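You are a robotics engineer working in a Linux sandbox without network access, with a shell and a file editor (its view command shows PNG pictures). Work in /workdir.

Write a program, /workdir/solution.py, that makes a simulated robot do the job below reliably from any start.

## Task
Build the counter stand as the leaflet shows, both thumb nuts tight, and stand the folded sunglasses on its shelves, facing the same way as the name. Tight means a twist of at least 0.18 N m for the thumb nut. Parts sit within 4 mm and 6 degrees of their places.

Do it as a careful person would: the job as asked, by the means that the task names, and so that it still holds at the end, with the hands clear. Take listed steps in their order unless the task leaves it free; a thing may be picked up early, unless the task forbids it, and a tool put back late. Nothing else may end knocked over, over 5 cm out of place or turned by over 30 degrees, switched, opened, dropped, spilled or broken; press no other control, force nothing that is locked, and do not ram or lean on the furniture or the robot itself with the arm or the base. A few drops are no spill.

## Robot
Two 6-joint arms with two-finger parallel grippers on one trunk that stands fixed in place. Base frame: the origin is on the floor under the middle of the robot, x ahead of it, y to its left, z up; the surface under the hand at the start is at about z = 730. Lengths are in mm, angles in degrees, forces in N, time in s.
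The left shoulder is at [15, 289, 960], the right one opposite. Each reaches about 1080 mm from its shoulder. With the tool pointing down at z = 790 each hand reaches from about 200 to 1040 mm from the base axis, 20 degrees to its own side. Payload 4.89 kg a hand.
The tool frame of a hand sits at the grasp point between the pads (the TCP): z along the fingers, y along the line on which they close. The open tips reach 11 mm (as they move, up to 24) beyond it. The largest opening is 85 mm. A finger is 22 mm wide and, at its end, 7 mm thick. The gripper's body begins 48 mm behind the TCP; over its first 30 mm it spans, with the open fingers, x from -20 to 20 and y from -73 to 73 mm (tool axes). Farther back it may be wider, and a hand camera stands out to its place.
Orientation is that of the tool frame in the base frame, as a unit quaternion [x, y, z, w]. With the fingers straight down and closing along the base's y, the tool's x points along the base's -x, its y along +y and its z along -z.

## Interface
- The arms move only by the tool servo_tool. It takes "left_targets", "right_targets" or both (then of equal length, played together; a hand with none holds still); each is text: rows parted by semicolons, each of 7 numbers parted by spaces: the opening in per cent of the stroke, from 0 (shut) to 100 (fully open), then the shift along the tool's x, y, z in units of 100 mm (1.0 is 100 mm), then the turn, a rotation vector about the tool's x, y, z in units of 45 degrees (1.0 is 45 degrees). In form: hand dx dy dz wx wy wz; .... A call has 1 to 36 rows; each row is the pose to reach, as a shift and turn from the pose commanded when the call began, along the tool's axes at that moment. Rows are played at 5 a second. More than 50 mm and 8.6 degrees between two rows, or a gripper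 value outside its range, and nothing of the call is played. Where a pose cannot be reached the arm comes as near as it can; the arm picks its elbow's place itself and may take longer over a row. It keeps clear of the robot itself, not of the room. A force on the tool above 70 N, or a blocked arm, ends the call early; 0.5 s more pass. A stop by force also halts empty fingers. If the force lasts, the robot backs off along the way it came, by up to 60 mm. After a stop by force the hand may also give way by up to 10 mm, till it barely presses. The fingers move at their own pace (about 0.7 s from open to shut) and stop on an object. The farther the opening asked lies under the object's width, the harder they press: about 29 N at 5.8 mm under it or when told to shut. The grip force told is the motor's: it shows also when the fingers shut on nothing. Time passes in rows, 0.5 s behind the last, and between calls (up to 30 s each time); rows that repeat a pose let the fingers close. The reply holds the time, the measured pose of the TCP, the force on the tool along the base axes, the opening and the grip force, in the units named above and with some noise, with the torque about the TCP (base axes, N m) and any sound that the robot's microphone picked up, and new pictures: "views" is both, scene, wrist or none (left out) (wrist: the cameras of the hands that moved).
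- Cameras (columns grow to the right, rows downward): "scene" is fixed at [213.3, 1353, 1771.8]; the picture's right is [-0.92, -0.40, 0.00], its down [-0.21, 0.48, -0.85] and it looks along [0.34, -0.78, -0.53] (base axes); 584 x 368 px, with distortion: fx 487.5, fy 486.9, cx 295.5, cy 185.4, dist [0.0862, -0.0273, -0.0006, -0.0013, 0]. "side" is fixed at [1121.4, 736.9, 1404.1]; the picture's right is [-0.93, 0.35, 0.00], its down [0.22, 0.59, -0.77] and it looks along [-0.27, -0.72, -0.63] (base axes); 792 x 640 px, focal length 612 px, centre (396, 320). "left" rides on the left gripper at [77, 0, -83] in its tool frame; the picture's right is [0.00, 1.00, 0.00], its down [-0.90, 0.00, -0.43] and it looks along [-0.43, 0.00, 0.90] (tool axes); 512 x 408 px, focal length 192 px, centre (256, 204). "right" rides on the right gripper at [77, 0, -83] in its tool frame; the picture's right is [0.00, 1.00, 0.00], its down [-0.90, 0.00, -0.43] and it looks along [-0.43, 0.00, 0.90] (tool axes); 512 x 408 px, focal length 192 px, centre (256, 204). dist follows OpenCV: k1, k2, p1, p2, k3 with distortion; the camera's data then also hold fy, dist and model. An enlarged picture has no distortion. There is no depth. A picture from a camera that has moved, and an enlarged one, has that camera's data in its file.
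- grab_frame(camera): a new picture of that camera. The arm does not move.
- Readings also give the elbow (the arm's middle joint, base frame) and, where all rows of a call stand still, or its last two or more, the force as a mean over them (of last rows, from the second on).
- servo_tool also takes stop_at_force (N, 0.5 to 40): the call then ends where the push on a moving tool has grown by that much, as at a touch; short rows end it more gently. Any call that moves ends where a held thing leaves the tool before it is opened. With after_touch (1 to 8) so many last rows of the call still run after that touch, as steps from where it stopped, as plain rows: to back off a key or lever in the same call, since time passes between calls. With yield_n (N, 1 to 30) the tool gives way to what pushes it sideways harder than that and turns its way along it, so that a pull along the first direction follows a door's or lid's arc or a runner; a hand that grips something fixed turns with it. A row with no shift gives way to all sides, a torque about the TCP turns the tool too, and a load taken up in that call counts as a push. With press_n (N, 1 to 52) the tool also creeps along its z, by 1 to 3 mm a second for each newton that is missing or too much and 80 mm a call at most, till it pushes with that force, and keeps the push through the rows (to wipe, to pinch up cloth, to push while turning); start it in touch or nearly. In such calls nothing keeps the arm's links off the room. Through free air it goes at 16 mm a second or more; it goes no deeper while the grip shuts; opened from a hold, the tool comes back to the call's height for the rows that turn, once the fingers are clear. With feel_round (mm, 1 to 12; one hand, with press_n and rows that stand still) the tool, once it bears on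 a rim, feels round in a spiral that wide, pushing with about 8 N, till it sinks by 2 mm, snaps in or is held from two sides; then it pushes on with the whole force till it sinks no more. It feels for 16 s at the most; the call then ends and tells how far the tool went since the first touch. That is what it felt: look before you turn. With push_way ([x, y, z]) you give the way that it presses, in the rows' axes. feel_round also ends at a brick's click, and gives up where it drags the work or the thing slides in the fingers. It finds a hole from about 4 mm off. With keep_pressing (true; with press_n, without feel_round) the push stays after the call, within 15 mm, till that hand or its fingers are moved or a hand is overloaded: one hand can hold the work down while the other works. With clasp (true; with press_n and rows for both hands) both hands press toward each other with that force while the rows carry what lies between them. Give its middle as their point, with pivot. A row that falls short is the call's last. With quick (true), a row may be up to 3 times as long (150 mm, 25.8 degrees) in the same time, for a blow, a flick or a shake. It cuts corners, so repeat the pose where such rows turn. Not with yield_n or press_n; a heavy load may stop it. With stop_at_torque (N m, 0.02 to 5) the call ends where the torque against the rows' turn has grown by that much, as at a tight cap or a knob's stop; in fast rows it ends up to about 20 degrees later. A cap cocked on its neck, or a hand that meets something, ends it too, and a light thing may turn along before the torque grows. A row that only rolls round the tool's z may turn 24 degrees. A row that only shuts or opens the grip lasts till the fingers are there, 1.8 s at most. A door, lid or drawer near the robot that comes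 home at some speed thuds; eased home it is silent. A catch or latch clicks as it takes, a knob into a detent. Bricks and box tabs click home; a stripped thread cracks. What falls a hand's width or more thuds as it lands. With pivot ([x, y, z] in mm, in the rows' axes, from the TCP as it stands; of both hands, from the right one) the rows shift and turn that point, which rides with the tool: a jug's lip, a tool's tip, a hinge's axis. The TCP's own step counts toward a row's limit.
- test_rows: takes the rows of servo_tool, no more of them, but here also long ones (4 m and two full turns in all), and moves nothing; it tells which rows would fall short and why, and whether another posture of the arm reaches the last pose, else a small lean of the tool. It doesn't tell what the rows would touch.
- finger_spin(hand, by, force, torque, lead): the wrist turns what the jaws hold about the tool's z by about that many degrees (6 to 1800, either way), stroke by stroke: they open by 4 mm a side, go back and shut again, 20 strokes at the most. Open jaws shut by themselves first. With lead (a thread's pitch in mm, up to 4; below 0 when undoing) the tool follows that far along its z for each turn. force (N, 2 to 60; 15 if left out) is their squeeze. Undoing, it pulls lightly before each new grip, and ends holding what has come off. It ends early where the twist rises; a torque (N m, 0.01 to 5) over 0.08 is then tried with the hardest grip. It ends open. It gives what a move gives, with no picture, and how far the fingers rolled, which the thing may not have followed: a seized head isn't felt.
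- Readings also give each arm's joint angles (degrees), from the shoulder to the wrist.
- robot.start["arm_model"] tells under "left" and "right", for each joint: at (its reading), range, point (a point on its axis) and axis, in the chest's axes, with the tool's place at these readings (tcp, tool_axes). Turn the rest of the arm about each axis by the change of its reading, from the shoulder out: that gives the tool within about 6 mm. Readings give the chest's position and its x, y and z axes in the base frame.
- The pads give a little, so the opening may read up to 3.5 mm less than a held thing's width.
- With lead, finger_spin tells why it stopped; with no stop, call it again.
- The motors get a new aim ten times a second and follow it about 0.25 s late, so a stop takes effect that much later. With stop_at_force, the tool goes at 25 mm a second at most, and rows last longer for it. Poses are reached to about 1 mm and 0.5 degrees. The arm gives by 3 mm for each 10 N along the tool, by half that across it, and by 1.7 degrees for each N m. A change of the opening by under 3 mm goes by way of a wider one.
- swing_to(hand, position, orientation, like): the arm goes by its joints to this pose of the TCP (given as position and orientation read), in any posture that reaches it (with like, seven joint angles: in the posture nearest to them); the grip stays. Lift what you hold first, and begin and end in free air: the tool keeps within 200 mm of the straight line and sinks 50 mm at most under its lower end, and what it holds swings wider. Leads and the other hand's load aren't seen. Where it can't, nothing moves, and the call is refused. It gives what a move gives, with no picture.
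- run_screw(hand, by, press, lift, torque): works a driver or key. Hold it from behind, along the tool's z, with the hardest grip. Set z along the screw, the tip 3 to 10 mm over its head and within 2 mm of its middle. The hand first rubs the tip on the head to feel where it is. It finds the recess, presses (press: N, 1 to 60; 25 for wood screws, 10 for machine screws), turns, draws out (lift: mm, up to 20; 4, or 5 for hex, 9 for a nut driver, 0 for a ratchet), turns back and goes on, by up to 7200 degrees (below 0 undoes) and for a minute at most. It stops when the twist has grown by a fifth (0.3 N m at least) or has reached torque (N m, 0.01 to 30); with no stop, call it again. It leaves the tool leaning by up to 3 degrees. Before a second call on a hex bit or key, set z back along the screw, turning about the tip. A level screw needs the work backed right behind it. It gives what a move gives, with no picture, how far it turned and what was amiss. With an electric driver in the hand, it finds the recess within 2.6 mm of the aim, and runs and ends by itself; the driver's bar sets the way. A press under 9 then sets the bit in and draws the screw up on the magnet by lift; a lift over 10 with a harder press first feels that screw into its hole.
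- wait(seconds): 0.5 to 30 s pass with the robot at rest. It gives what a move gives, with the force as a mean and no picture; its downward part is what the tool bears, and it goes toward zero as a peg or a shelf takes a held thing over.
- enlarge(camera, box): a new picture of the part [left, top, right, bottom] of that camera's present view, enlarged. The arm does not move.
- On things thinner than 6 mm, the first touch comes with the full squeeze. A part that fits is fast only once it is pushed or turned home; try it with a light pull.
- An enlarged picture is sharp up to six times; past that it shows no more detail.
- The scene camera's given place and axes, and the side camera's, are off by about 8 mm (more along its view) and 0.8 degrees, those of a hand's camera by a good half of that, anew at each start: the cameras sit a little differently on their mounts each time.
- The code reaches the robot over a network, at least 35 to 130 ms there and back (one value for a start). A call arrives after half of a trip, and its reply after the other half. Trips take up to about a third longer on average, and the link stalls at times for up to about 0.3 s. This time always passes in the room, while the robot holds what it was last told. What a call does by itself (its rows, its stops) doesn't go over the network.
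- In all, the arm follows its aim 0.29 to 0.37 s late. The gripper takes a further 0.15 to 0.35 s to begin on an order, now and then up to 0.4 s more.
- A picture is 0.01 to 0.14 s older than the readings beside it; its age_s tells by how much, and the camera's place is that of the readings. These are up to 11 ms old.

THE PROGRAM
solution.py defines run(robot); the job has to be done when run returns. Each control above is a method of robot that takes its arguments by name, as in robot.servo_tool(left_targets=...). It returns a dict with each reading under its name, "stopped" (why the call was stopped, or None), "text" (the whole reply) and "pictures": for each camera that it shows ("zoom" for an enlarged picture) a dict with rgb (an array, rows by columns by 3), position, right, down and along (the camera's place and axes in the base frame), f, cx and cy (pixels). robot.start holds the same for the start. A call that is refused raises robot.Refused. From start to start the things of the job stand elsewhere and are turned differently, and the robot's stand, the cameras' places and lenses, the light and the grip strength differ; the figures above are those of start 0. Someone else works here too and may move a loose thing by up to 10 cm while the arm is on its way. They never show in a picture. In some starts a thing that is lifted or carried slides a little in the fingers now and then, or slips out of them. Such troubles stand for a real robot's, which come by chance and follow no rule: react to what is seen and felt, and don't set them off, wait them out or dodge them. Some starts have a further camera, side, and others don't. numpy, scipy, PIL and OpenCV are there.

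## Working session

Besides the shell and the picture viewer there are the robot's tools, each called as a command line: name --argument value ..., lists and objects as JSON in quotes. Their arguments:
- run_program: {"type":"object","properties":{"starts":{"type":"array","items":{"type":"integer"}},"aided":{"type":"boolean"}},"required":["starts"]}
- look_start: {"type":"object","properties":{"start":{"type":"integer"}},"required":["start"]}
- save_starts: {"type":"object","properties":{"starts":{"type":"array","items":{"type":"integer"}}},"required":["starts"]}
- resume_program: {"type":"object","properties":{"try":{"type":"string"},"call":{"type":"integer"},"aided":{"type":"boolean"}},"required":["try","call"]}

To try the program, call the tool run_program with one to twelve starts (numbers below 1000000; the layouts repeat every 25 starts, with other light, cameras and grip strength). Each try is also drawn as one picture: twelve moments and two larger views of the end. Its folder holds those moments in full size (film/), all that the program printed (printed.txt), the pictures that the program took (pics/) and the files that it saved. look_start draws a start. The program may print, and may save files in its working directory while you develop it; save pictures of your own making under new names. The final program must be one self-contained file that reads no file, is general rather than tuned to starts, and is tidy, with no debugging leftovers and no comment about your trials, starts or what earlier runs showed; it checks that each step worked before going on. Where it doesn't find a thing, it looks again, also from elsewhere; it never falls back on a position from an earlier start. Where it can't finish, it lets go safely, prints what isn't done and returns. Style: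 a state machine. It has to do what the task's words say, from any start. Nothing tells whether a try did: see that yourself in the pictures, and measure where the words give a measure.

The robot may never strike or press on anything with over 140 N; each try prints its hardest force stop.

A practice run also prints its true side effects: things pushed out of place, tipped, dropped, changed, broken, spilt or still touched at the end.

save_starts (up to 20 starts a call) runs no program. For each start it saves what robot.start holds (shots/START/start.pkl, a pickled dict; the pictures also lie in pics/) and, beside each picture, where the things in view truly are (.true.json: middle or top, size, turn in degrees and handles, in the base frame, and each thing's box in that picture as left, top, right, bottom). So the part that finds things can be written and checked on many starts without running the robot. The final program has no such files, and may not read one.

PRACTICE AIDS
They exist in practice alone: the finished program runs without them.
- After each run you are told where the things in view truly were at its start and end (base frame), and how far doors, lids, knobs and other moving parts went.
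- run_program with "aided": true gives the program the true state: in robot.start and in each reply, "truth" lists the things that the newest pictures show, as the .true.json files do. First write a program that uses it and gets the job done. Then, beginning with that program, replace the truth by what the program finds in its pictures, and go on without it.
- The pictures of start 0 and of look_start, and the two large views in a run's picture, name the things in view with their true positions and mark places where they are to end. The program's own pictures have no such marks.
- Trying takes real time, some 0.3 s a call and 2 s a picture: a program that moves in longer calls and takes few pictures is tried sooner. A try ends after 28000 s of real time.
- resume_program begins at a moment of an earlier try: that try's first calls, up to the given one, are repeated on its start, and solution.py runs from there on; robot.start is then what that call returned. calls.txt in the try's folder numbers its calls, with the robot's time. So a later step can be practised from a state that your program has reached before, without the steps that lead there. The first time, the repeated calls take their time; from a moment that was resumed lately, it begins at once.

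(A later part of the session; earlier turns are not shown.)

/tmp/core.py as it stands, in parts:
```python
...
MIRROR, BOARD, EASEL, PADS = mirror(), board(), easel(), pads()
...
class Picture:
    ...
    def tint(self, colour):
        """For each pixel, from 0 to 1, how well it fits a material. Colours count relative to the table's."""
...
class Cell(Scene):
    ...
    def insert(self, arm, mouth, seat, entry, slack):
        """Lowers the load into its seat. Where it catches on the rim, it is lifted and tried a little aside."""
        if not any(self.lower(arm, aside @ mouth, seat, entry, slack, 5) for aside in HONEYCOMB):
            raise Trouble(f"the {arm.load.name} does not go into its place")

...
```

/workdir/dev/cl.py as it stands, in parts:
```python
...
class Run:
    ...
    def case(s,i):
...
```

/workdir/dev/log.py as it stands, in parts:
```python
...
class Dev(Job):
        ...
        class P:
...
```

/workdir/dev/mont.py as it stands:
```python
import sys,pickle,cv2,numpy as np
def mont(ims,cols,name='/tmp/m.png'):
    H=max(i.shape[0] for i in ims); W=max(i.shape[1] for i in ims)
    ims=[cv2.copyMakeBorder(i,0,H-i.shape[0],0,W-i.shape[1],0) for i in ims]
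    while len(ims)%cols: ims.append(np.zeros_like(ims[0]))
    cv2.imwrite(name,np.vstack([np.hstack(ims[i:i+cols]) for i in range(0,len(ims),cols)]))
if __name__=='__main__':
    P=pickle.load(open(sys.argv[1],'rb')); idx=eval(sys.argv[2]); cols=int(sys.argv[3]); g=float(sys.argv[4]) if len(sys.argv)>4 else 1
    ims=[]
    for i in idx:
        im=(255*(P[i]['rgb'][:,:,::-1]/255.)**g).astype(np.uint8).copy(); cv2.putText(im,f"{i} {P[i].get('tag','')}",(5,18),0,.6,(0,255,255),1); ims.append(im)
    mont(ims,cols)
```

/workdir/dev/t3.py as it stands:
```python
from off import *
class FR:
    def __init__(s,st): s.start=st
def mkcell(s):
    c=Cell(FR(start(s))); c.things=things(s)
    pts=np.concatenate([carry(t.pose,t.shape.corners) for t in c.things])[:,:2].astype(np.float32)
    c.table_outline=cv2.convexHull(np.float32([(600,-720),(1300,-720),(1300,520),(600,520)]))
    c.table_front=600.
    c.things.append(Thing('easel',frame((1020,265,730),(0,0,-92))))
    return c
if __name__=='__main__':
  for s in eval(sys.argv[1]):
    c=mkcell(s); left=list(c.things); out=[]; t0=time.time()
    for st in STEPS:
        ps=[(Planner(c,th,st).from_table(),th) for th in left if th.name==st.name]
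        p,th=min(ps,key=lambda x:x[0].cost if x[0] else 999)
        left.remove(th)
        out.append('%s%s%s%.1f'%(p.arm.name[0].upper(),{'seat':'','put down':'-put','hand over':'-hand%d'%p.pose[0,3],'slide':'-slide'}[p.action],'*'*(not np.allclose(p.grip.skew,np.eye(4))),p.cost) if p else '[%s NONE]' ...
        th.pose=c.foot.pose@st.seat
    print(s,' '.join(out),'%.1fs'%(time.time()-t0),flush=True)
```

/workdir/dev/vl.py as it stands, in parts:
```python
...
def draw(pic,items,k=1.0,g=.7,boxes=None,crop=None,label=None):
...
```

```bash
cd /workdir && cat dev/log.py dev/drop.py dev/lg.sh dev/cl.py dev/fin.py; dev/lg.sh 019_start7 | awk '/MOUNT upright/{f=1} f' | tail -60
```

```text
import pickle,time,traceback,builtins,sys
np.set_printoptions(precision=1,suppress=True,linewidth=190)
NM={'concrete foot':'foot','drilled block':'block','grooved upright':'upright','long maple post':'long post','short maple post':'short post','mirror panel':'mirror','name board':'board','small shelf':'shelf','thumb nut':'nut','sample sunglasses':'glasses'}
NAME={id(v):k for k,v in SHAPES.items()}; NAME[id(STUD)]='stud'; NAME[id(PADS)]='pads'
class Dev(Job):
    truth=[]; cases=[]; pics={}; t=0; state=''; notes=[]; quiet=False
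    def work(self):
        for n in 'survey align_cameras choose identify approach slide take carry_on put_down put_back hand_over mount tighten release inspect search recover give_up'.split():
            def wrap(f,n=n):
                def g():
                    self.state=n; c0=time.process_time()
                    if n not in('choose','carry_on'): print('%4.0f %s %s'%(self.t,n.upper(),self.step.name if self.step else ''))
                    if n in('put_back','slide','search','recover','give_up'): self.notes.append('%.0f %s %s'%(self.t,n,self.step.name if self.step else ''))
                    try: return f()
                    except (Trouble,self.robot.Refused) as e: self.notes.append('%.0f %s: %s'%(self.t,n,str(e)[:90])); raise
                    finally:
                        p=self.plan
                        if n in('choose','carry_on') and p: print('     plan',self.step.name,p.arm.name,p.action,'%.1f'%p.cost,'spot',p.grip.spot,'w',p.grip.width,'skew %.0f'%length(turn_of(p.grip.skew)),'lean %.0f'%np.degrees(np.arccos(np.clip(-p.grip.tool[2,2],-1,1))),'cpu %.0f'%(time.process_time()-c0))
                        if n in('survey','align_cameras'): print('     cam',[a.errors.round(2).tolist() for a in self.arms],'foot',[t.pose[:3,3] for t in self.named('foot')],len(self.things))
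                g.__name__=n; return g
            setattr(self,n,wrap(getattr(self,n)))
        super().work()
    def call(self,control,**a):
        R=self.robot; me=self
        class P:
            Refused=R.Refused
            def __getattr__(s,k):
                def f(**a):
                    r=getattr(R,k)(**a); me.t=r.get('t',me.t)
                    if k=='servo_tool': me.last=r['text']
                    if r.get('pictures') and r.get('truth') is not None: me.truth=[t for t in r['truth'] if t['name'] in NM]
                    h='left' if 'left_targets' in a else 'right'
                    snd=[l for l in r['text'].split('\n') if 'heard' in l]
                    if snd: me.notes.append('%.0f %s %s'%(me.t,me.state,snd[0]))
                    if r.get('stopped') or snd or 'press_n' in a or (me.state=='tighten' and 'stop_at_torque' in a):
                        A=me.arms[h=='right']; z=''
                        if me.step and me.state in('mount','tighten') and A.hold is not None:
                            T=frame(r[h+'_position'],np.degrees(Rotation.from_quat(r[h+'_orientation']).as_rotvec())); d=inv(me.seat(me.step))@T@inv(A.hold if A.load else A.grip.tool); z='at %s %.0f'%(place_of(d),turn_of(d)[2])
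                        print('       >',(r.get('stopped') or '-').split('hand): ')[-1][:48],*snd,z,'F',np.array(r[h+'_force']),'tz',r[h+'_torque'][2],'w',r[h+'_gripper_width'],r[h+'_finger_force'],{k:v for k,v in a.items() if k.startswith(('stop','press'))})
                    return r
                return f
        self.robot=P()
        try: return super().call(control,**a)
        finally: self.robot=R
    def look(self,arm,points,margin=.12):
        p=super().look(arm,points,margin); p.n=len(self.pics); p.truth=self.truth
        self.pics[p.n]=dict(png=cv2.imencode('.png',p.rgb)[1],arm=arm.name,screens=p.screens,mount=p.tool@CAMERA_MOUNT,focal=p.focal,centre=p.centre,truth=self.truth,t=self.t,new=True)
        return p
    def travel(self,arm,tool,opening=None):
        try: super().travel(arm,tool,opening)
        except Trouble as e:
            if 'arrive' in str(e): print('     ARRIVE',apart(arm.tool,tool),arm.joints,arm.solve(tool)[0],[l for l in self.last.split('\n') if not l.startswith(('left_','right_','chest'))])
            raise
    def clasp(self,arm,thing,grip):
        try: super().clasp(arm,thing,grip)
        finally: print('     clasp w',arm.width,arm.squeeze,'F',arm.force)
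    def vs(self,shape,pose,pictures):
        n=NAME[id(shape)].replace('orange ','').replace('white ',''); c=[t for p in pictures for t in p.truth if NM[t['name']]==n]
        if not c: return ''
        mid=carry(pose,(shape.middle*(1,n!='glasses',1))[None])[0]; t=min(c[::-1],key=lambda t:round(length(t['centre']-mid),1))
        return '| true %s yaw %.0f tilt %d'%((t['centre']-mid),(t['yaw']-np.degrees(np.arctan2(pose[1,0],pose[0,0]))+180)%360-180,t['tilt'])
    def keep(self,kind,shape,pictures,without,fit,**kw):
        self.cases.append(dict(kind=kind,state=self.state,t=self.t,shape=NAME[id(shape)],pics=[p.n for p in pictures],things=[(t.name,t.pose.copy(),t in without) for t in self.things],
            cams={a.name:(a.errors.copy(),a.table_tone) for a in self.arms},outline=self.table_outline,fit=dict(fit.__dict__),**kw))
        return '     #%d %s %s q%.2f a%.2f s%.2f'%(len(self.cases)-1,kind,NAME[id(shape)],fit.quality,fit.agreement,fit.sight)
    def measure(self,guess,pictures,*without):
        f=super().measure(guess,pictures,*without); d=inv(guess.pivot)@f.pose@inv(guess.pose)@guess.pivot
        s=self.keep('measure',guess.shape,pictures,without,f,guess=(guess.pose,guess.pivot,guess.doubt))
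        if self.state not in('survey','align_cameras'): print(s,'shift',place_of(d),turn_of(d),self.vs(guess.shape,f.pose,pictures))
        return f
    def find(self,shape,pictures,*without,**kw):
        f=super().find(shape,pictures,*without,**kw); print(self.keep('find',shape,pictures,without,f,**kw),'at',place_of(f.pose),'up',f.pose[2,:3],self.vs(shape,f.pose,pictures)); return f
    def calibrate(self,pictures):
        ok=super().calibrate(pictures)
        if not self.named('foot'): print('     no foot'); return ok
        self.keep('calibrate',FOOT,pictures,[],Fit(self.foot.pose)); print('     calibrated',ok,self.vs(FOOT,self.foot.pose,pictures)); return ok
    def markings(self,*a):
        v=super().markings(*a); print('     markings %.2f'%v); return v
def run(robot):
    j=Dev(robot)
    try: j.work()
    except Exception: print(traceback.format_exc()[-1500:])
    pickle.dump((j.cases,j.pics),open('cases.pkl','wb'))
    import resource
    print(' '*2000+'\nt=%.0f done %d/12 rss %d cpu %.0f'%(j.t,len(j.done),resource.getrusage(0).ru_maxrss/1024,time.process_time()),*j.notes[:22],sep='\n')

class Dev(Dev):
    rng=None
    def align_cameras(self):
        r=super().align_cameras()
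        self.pending=list(DROPS); self.rng=np.random.default_rng(int(self.arms[0].base[2]*7+self.foot.pose[0,3]*100))
        for i,s in enumerate(STEPS):
            if i not in KEEP: self.done[s]=Thing(s.name,frame((3000,0,0)))
        return r
    def inspect(self):
        self.done={s:t for s,t in self.done.items() if t in self.things}
        return super().inspect()
    def play(self,arm,tools,opening=None,**o):
        if arm.load and not o and len(tools)>10 and self.state in('mount','hand_over','put_down') and STEPS.index(self.step) in self.pending and self.origin.pose[2,2]>.9:
            self.pending.remove(STEPS.index(self.step)); k=min(int(self.rng.integers(5,13)),len(tools)-4)
            super().play(arm,tools[:k],opening); self.notes.append('%.0f DROP %s at %s'%(self.t,arm.load.name,place_of(arm.load.pose)))
            return super().play(arm,tools[k:k+3],min(arm.width+12,85))
        return super().play(arm,tools,opening,**o)
#!/bin/bash
grep -v '^\.$' /workdir/runs/$1/printed.txt | grep -v '^ *$' | grep -v stop_at_torque | cut -c1-170
from vl import *
ALL=dict(SHAPES,stud=STUD,pads=PADS)
NEWCAMS=pickle.load(open('/workdir/dev/newcams.pkl','rb'))
class Run:
    def __init__(s,run):
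        s.C,s.raw=pickle.load(open(f'/workdir/runs/{run}/cases.pkl','rb')); s.arms={n:A(n) for n in('left','right')}; s.cache={}; s.name=run
        if not s.raw[0].get('new'):
            st=start(int(run.split('start')[1]))
            for h in s.arms:
                d=st['pictures'][h]; m=frame_of_axes(d['position'],d['right'],d['down'],d['along'])
                far={('4','right'):4.04,('12','right'):2.4}.get((run.split('start')[1],h),0)
                b=place_of(m@along(Z,-far)@inv(CAMERA_MOUNT))-place_of(Arm(h,st).tool)
                for p in s.raw.values():
                    if p['arm']==h: p['mount']=frame(-b)@p['mount']@along(Z,-far)
    def pic(s,n):
        if n not in s.cache:
            if len(s.cache)>40: s.cache.clear()
            s.cache[n]=pic_of(s.raw[n],s.arms); s.cache[n].truth=s.raw[n]['truth']
        return s.cache[n]
    def case(s,i):
        c=s.C[i]; S=Scene(); S.table_outline=c['outline']; S.things=[Thing(n,p) for n,p,w in c['things']]
        for n,(e,t) in c['cams'].items(): s.arms[n].errors,s.arms[n].table_tone=e[:6],t
        if s.name in NEWCAMS and c['state'] not in('survey','align_cameras'):
            for n,a in s.arms.items(): a.errors=NEWCAMS[s.name][n][:6]
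        wo=[t for t,(n,p,w) in zip(S.things,c['things']) if w]
        held=c['state'] in('mount','hand_over','put_down','put_back') and 'guess' in c and c['guess'][2][4]>=5
        for a in s.arms.values(): a.load=wo[0] if held else None
        g=Guess(ALL[c['shape']],*c['guess']) if 'guess' in c else None
        return S,g,[s.pic(n) for n in c['pics']],wo
NM2=dict(NM,**{'sample sunglasses':'glasses'})
def vs(name,pose,P):
    shape=ALL[name]; n=name.split()[-1] if 'glasses' in name else name; c=[t for p in P for t in p.truth if NM2[t['name']]==n]
    if not c: return None
    mid=carry(pose,(shape.middle*(1,n!='glasses',1))[None])[0]; t=min(c[::-1],key=lambda t:round(length(t['centre']-mid),1))
    return np.r_[t['centre']-mid,(t['yaw']-np.degrees(np.arctan2(pose[1,0],pose[0,0]))+180)%360-180,t['tilt']]
def show(run,idx,k=.8,cols=3,tint=False,crop=None):
    R=Run(run) if isinstance(run,str) else run; ims=[]
    for i in idx:
        S,g,P,wo=R.case(i); c=R.C[i]; sh=ALL[c['shape']]
        for p in P[:4]:
            ims.append(draw(p,[(sh,c['fit']['pose'])]+([(sh,g.pose,(0,0,255))] if g and 0 else []),k,boxes=S.solids(*wo),label='#%d %s'%(i,p.arm.name),crop=crop))
            if tint: ims.append(cv2.resize(cv2.cvtColor((p.tint(sh.colour)*255).astype(np.uint8),cv2.COLOR_GRAY2BGR),None,fx=k,fy=k))
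    mont(ims,cols)
if __name__=='__main__': show(sys.argv[1],eval(sys.argv[2]),*map(eval,sys.argv[3:]))
import pickle,glob,sys,numpy as np
np.set_printoptions(precision=1,suppress=True,linewidth=200)
for r in sorted(glob.glob('/workdir/runs/'+sys.argv[1])):
    try: C,P=pickle.load(open(r+'/cases.pkl','rb'))
    except Exception: continue
    if C[-1]['state']!='inspect': continue
    T=P[len(P)-1]['truth']; T2=P[len(P)-2]['truth']
    if len(T2)>len(T): T=T2
    F=[p for n,p,w in C[-1]['things'] if n=='foot'][0]
    f=[t for t in T if t['name']=='concrete foot']
    out=[]
    for t in T:
        if t['name'] in('sample sunglasses','small shelf','thumb nut','name board','mirror panel'):
            p=np.linalg.inv(F)@[*t['centre'],1]; yaw=(t['yaw']-np.degrees(np.arctan2(F[1,0],F[0,0]))+180)%360-180
            out.append((t['name'][:7],p[0]>0,'%s %s %s t%d'%(t['name'].split()[-1][:4],p[:3],'' if 'nut' in t['name'] else 'y%.0f'%yaw,t['tilt'])))
    print(r[-12:],' | '.join(o[2] for o in sorted(out) if o[0] in sys.argv[2]))
     markings -3.34
     markings 0.00
     plan upright right seat 0.1 spot (0, 0, 162) w 18 skew 0 lean 15 cpu 0
 741 MOUNT upright
     #92 measure upright q0.86 a0.76 s1.59 shift [0.1 0.1 0. ] [ 0.1 -0.2  0.4] | true [ 0.4 -0.3  0.3] yaw 1 tilt 0
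     #93 measure upright q0.85 a0.76 s1.59 shift [0.1 0.1 0. ] [ 0.1 -0.2  0.5] | true [ 0.4 -0.3  0.3] yaw 1 tilt 0
     #94 measure foot q0.95 a0.66 s0.65 shift [-0.2 -0.   0. ] [-0.  -0.  -0.1] | true [-0.3  0.  -0. ] yaw -0 tilt 0
       > the force on the tool changed by as much as was  at [-0.5  0.3 -0.4] 0 F [0.3 0.2 1.1] tz -0.01 w 18.1 30.9 {'stop_at_force': 5}
 762 RELEASE upright
     #95 measure upright q0.89 a0.69 s1.44 shift [-0.5 -0.1 -0.3] [-0.   0.  -1.4] | true [-0.4  0.1  0.3] yaw 3 tilt 0
     plan mirror left hand over 3.6 spot (-44, 0, 70) w 4 skew 0 lean 45 cpu 6
 772 APPROACH mirror
     #96 measure mirror q0.84 a0.42 s0.40 shift [ 0.  -0.4 -0.1] [-2.8 -0.2 -0.2] | true [-0.2 -1.   0.1] yaw 0 tilt 3
 787 TAKE mirror
     #97 measure mirror q0.99 a0.61 s0.39 shift [ 0.  -0.2 -0. ] [-0.2  0.3  0.2] | true [-0.3 -0.8  0.1] yaw 0 tilt 3
     clasp w 3.9 27.4 F [-1.3 -0.5 -0.4]
     plan mirror left hand over 3.3 spot (-44, 0, 70) w 4 skew 0 lean 45 cpu 2
 800 HAND_OVER mirror
       > - heard: thud  F [ 0.3 -0.3  0.5] tz 0.02 w 16.1 0.1 {}
hand_over: the mirror slipped out of the hand
 805 RECOVER mirror
 811 SEARCH mirror
     #98 measure foot q0.95 a0.36 s0.71 shift [0.  0.2 0. ] [ 0. -0. -0.] | true [-0.1 -0.3 -0. ] yaw -1 tilt 0
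     #99 measure block q0.82 a0.60 s1.64 shift [ 0.5 -0.1  0. ] [ 0.   0.  -0.2] | true [0.9 0.3 0. ] yaw 0 tilt 0
     #100 measure mirror q0.12 a-0.06 s0.49 shift [-0.   0.6  0.5] [ 0.  -0.1  0.2] | true [-144.6  304.8  -43.5] yaw -89 tilt 90
     #101 find mirror q0.00 a0.00 s0.00 at [0. 0. 0.] up [0. 0. 1.] | true [743. 300. 723.] yaw 178 tilt 90
     #102 measure foot q0.91 a0.39 s1.96 shift [-0.1 -0.2  0. ] [ 0. -0. -0.] | true [-0.   0.1 -0. ] yaw -1 tilt 0
     #103 measure block q0.82 a0.76 s5.31 shift [ 0.7 -0.1  0. ] [ 0.   0.  -0.2] | true [0.7 0.2 0. ] yaw 0 tilt 0
     #104 measure mirror q0.29 a-0.05 s2.51 shift [ 0.  -3.4 -1.9] [ 1.8  0.4 -0.5] | true [-139.   304.9  -41.1] yaw -88 tilt 90
     #105 find mirror q0.00 a0.00 s0.00 at [0. 0. 0.] up [0. 0. 1.] | true [743. 300. 723.] yaw 178 tilt 90
     #106 measure foot q0.91 a0.40 s3.33 shift [ 0.1 -0.3  0. ] [ 0. -0. -0.] | true [-0.2  0.2 -0. ] yaw -1 tilt 0
     #107 measure block q0.82 a0.79 s9.81 shift [ 0.8 -0.   0. ] [ 0.   0.  -0.2] | true [0.6 0.2 0. ] yaw 0 tilt 0
     #108 measure mirror q0.29 a-0.05 s5.03 shift [ 0.  -4.2 -1.6] [ 1.8  0.8 -0.1] | true [-138.2  305.2  -41.3] yaw -88 tilt 90
     #109 find mirror q0.00 a0.00 s0.00 at [0. 0. 0.] up [0. 0. 1.] | true [743. 300. 723.] yaw 178 tilt 90
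 953 GIVE_UP mirror
 953 RECOVER mirror
Not done: mirror
t=953 done 11/12 rss 307 cpu 394
157 DROP short post at [763.4 190.9 819.3]
159 mount: the short post slipped out of the hand
159 recover short post
165 search short post
301 DROP long post at [824.4 199.7 881.8]
304 mount heard: thud, thud
304 mount: the long post slipped out of the hand
304 recover long post
310 search long post
464 DROP upright at [849.2 267.2 860.7]
465 mount heard: thud
465 mount: the upright slipped out of the hand
465 recover upright
470 search upright
623 mount: the upright has shifted in the hand
623 recover upright
804 DROP mirror at [744.9 147.8 846.9]
805 hand_over heard: thud
805 hand_over: the mirror slipped out of the hand
805 recover mirror
811 search mirror
953 give_up mirror
```

```bash
cd /workdir && python dev/cl.py 019_start7 '[101]' 1 2 0 && ls runs/019_start7 runs/019_start7/film && cat dev/vl.py
```

```text
import 1.5
runs/019_start7:
calls.txt
cases.pkl
film
film.png
pics
printed.txt
solution.py

runs/019_start7/film:
00_0s.png
01_23s.png
02_79s.png
03_105s.png
04_142s.png
05_182s.png
06_254s.png
07_318s.png
08_444s.png
09_601s.png
10_750s.png
11_953s.png
from off import *
import types
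from mont import mont
SHAPE=SHAPES
class A:
    def __init__(s,n): s.name=n; s.errors=np.zeros(6); s.load=None; s.landmarks=[]; s.table_tone=np.zeros(3,np.float32)
def pic_of(p,arms):
    m=p['mount']; arms[p['arm']].tool=m@inv(CAMERA_MOUNT); return Picture(dict(rgb=cv2.imdecode(p['png'],1),position=m[:3,3],right=m[:3,0],down=m[:3,1],along=m[:3,2],f=p['focal'],cx=p['centre'][0]+.5,cy=p['centre'][1]+.5),arms[p['arm']],p['screens'])
def load(run):
    C=pickle.load(open(f'/workdir/runs/{run}/cases.pkl','rb')); arms={n:A(n) for n in('left','right')}
    for c in C:
        c['P']=[pic_of(p,arms) for p in c['pics']]; c['T']=[Thing(n,T) for n,T in c['things']]
    return C,arms
def solids(T,*wo): return np.concatenate([np.zeros((0,4,4))]+[t.pose@t.shape.solids for t in T if t not in wo])
def draw(pic,items,k=1.0,g=.7,boxes=None,crop=None,label=None):
    im=cv2.resize((255*(pic.rgb[:,:,::-1]/255.)**g).astype(np.uint8),None,fx=k,fy=k,interpolation=cv2.INTER_CUBIC)
    for shape,pose,*col in items:
        w=showing(shape.edges,place_of(inv(pose)@pic.camera)); P=carry(pose,shape.edges[:,0])
        hid=hidden(place_of(pic.camera),P,np.concatenate([pose@shape.solids]+([pic.screens,boxes] if boxes is not None else [])))
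        for u,ww in zip(((pic.project(P)+.5)*k-.5)[~hid],w[~hid]):
            if ww>0 and abs(u).max()<5000: cv2.circle(im,tuple(np.round(u*16).astype(int)),10,col[0] if col else ((0,255,0) if ww>.7 else (255,255,0)),-1,cv2.LINE_AA,4)
    if crop:
        u=pic.project(carry(items[0][1],items[0][0].corners))*k; lo=np.clip(u.min(0)-crop,0,None).astype(int); hi=(u.max(0)+crop).astype(int); im=im[lo[1]:hi[1],lo[0]:hi[0]].copy()
    if label: cv2.putText(im,label,(3,14),0,.5,(0,255,255),1)
    return im
import os
def cal(run):
    C,arms=load(run); T=C[0]['T']; foot=[t for t in T if t.name=='foot'][0]
    f=f'/tmp/cal_{run}.pkl'
    for n,a in arms.items():
        P=[p for p in C[0]['P'] if p.arm is a]; v=[]
        for p in P:
            u=p.project(np.array([(x,y,730) for x in range(640,1000,10) for y in range(-500,400,10)],float)); u=u[p.within(u)]
            v.append(sample(p.tone,u[None])[0])
        v=np.concatenate(v); a.table_tone=(np.median(v-v[:,1:2],0)+np.median(v[:,1])).astype(np.float32)
    if not os.path.exists(f):
        g=Guess(FOOT,foot.pose,foot.pose,np.array([10,10,1,.05,.05,3.]))
        r=g.polish(C[1]['P']+C[0]['P'],solids(T,foot),np.zeros(6),(12,12,8,8,5,3,2,1.5,1,1),list(arms.values()))
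        pickle.dump((r.pose,{n:a.camera_error for n,a in arms.items()}),open(f,'wb'))
    pose,E=pickle.load(open(f,'rb'))
    for n,a in arms.items(): a.camera_error=E[n]
    for c in C:
        for t in c['T']:
            if t.name=='foot': t.pose=pose
    return C,arms
def rect(pic,pose,axes,rng,k=5,g=.7):
    # rectified view on a plane of the part: origin o, axes a,b
    o,a,b=axes; U,V=np.meshgrid(np.arange(rng[0],rng[1],1/k),np.arange(rng[3],rng[2],-1/k))
    im=sample(pic.rgb,pic.project(carry(pose,np.array(o)+U[...,None]*a+V[...,None]*b)))
    im=(255*(im[:,:,::-1]/255.)**g).astype(np.uint8).copy()
    for u in range(int(np.ceil(rng[0]/10))*10,rng[1],10):
        for v in range(int(np.ceil(rng[2]/10))*10,rng[3],10): cv2.circle(im,(int((u-rng[0])*k),int((rng[3]-v)*k)),2 if u==0 or v==0 else 1,(0,255,0),-1)
    return im
def old(s):
    P,T=pickle.load(open(f'/workdir/runs/009_start{s}/survey.pkl','rb')); arms={n:A(n) for n in('left','right')}
    return [Picture(p,arms[p['hand']],np.zeros((0,4,4))) for p in P],from_truth(T)
def err(T,name,pose):
    c=[t for t in T if t.name==name]
    if not c: return '?'
    t=min(c,key=lambda t:length(place_of(t.pose)-place_of(pose))); d=inv(t.pose)@pose; return '%5.1f %5.1f %4.1f|%6.1f'%(*place_of(d),turn_of(d)[2])
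def fs(f): return 'q%.2f a%.2f s%.1f n%d'%(f.quality,f.agreement,f.sight,f.support)
```

View /tmp/m.png

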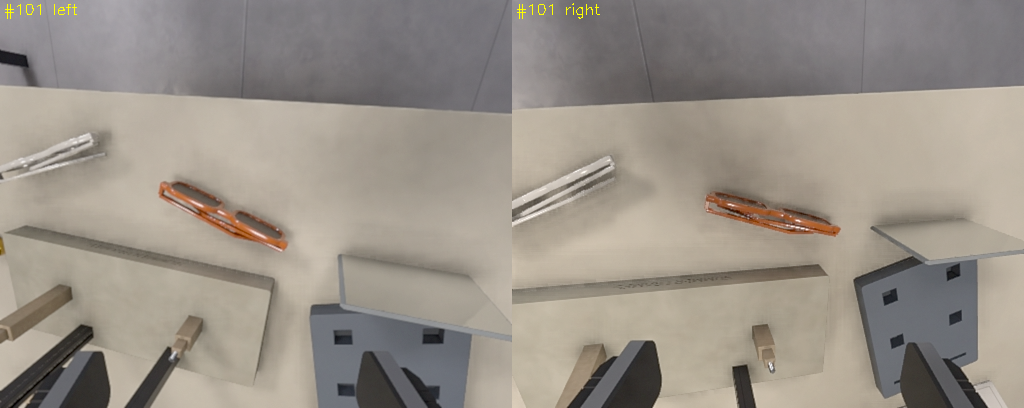

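```bash
cd /workdir && cat dev/t9.py; cat dev/t7.py; cat dev/t6.py; python - <<'E'
import sys; sys.path.insert(0,'dev')
from cl import *
for r in MIRROR.rests: print(r.round(1)[:3])
E
```

```text
from cl import *
for run,ids in(('018_start43',[97,99,103,105,109,111]),('018_start32',[101,103,107,109])):
    R=Run(run)
    for i in ids:
        S,g,P,wo=R.case(i); t0=time.time(); f=S.find(MIRROR,P,*wo,fallen=True)
        print(run,i,len(P),'q%.2f a%.2f s%.2f w%.2f'%(f.quality,f.agreement,f.sight,f.worth),f.pose[:3,3],f.pose[2,:3],vs('mirror',f.pose,P),'%.0fs'%(time.time()-t0),flush=True)
from t6 import *
def spare(arm,tools):
    z=tools[...,:3,2]; wrist=place_of(tools)-HAND_LENGTH*z-arm.base; radius=length(wrist[...,:2])
    heading=np.arctan2(wrist[...,1],wrist[...,0])+arm.side*np.arcsin(WRIST_OFFSET/radius); ahead=np.stack([np.cos(heading),np.sin(heading),0*heading],-1)
    pitch=np.arctan2(-z[...,2],(z*ahead).sum(-1)); rest=wrist-WRIST_LINK*(np.sin(pitch)[...,None]*ahead+np.cos(pitch)[...,None]*Z)
    return 817-np.hypot((rest*ahead).sum(-1),rest[...,2])
def rep(c,th,pose,grips,rise,n=4,opened=True):
    ob=c.obstacles(th)
    for a in c.arms:
        T=pose@tools_of([g.taken() for g in grips]); sp=np.minimum(spare(a,T),spare(a,along(Z,rise)@T)); J,m=a.solve(T)
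        mm=np.minimum(J-JOINT_LOW,JOINT_HIGH-J); mm[:,2]=99; mm=mm.min(1)
        room=np.minimum(*[clearance(a.boxes(J,hands_of(grips,o))[:,:6],ob,10) for o in(0,1)]); room=np.minimum(room,clearance(T[:,None]@hands_of(grips,opened),ob,10))
        for name,ok in(('free',(room>1.2)&(mm>0)),('any',room>-99)):
            I=[i for i in np.argsort(-sp) if ok[i]][:n if name=='free' else 2]
            for i in I: print('  ',a.name,name,desc(grips[i]),'w',grips[i].width,'skew',turn_of(grips[i].skew).round(),'spare %.0f room %.0f'%(sp[i],room[i]),J[i].round())
def state(s,k):
    c=mkcell(s); left=list(c.things)
    for st in STEPS[:k]:
        th=[t for t in left if t.name==st.name][0]; left.remove(th); th.pose=c.foot.pose@st.seat
    return c,[t for t in left if t.name==STEPS[k].name]
if __name__=='__main__':
    c,T=state(14,3); th=T[0]; print('14'); P=Planner(c,th,STEPS[3]); rep(c,th,th.pose,th.shape.grips+P.askew_grips(),15,3)
    for s in(18,24):
        c,T=state(s,8); th=T[0]; print(s,'pick'); rep(c,th,th.pose,th.shape.grips,26,2); print(s,'seat'); rep(c,th,c.foot.pose@STEPS[8].seat,th.shape.grips,166,2)
    c,T=state(17,4); print(17); rep(c,T[0],c.foot.pose@STEPS[4].seat,[replace(g,tool=t@g.tool) for t in NUT.turns for g in NUT.grips],27,8)
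"""planner on a logged state"""
from t3 import *
def cell_of(run,i=-1):
    C,_=pickle.load(open(f'/workdir/runs/{run}/cases.pkl','rb')); k=C[i]
    c=Cell(FR(start(int(run.split('start')[1])%25))); c.table_outline=k['outline']; c.table_front=c.table_outline[:,0,0].min(); c.things=[Thing(n,p) for n,p,w in k['things']]
    b=c.named('block')[0]
    for t in c.things:
        if t.name in('upright','mirror','short post','long post') and length(place_of(inv(b.pose)@t.pose)[:2])<110: t.carrier,t.rise=b,26
    return c
def desc(g): return 'spot %s lean %.0f'%(g.spot,np.degrees(np.arctan2(-g.tool[0,2] if abs(g.tool[1,1])>.5 else -g.tool[1,2],-g.tool[2,2])))
def diag(c,th,st):
    P=Planner(c,th,st); pk=P.picks(th.shape.grips)
    for a in c.arms:
        g,k=pk.get(a,([],[])); e,ek=P.endings[a]
        print(' ',a.name,'picks',len(g),[(desc(x),round(y,1)) for x,y in list(zip(g,k))[:4]]); print('      ends',len(e),[(desc(x),round(y,1)) for x,y in list(zip(e,ek))[:4]])
    p=P.from_table(); print('  plan',p and (p.action,p.cost))
if __name__=='__main__':
    c=cell_of('015_start24'); diag(c,c.named('mirror')[0],STEPS[8])
    c=cell_of('015_start17'); diag(c,c.named('nut')[0],STEPS[4])
    for s,k in((14,2),(14,3),(18,8)):
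        c=mkcell(s); left=list(c.things)
        for st in STEPS[:k]:
            th=[t for t in left if t.name==st.name][0]; left.remove(th); th.pose=c.foot.pose@st.seat
        for th in left:
            if th.name==STEPS[k].name: print(s,k,th.name,th.pose[:3,3],turn_of(th.pose)[2],'foot',c.foot.pose[:3,3],turn_of(c.foot.pose)[2]); diag(c,th,STEPS[k])
import 1.9
[[1. 0. 0. 0.]
 [0. 1. 0. 0.]
 [0. 0. 1. 0.]]
[[ 1.  0.  0.  0.]
 [ 0.  0. -1.  0.]
 [ 0.  1.  0.  2.]]
```

```bash
cd /workdir && cat > dev/t13.py <<'E'
from cl import *
R=Run('019_start7'); S,g,P,wo=R.case(109); ims=[]
print(len(P))
for p in P[:2]+[P[i] for i in (2,3,4,5)]:
    ims.append(draw(p,[],.75)); 
    for c in('glass','slate'): ims.append(cv2.resize(cv2.cvtColor((p.tint(c)*255).astype(np.uint8),cv2.COLOR_GRAY2BGR),None,fx=.75,fy=.75))
mont(ims[:12],3)
E
python dev/t13.py
```

```text
import 2.0
18
```

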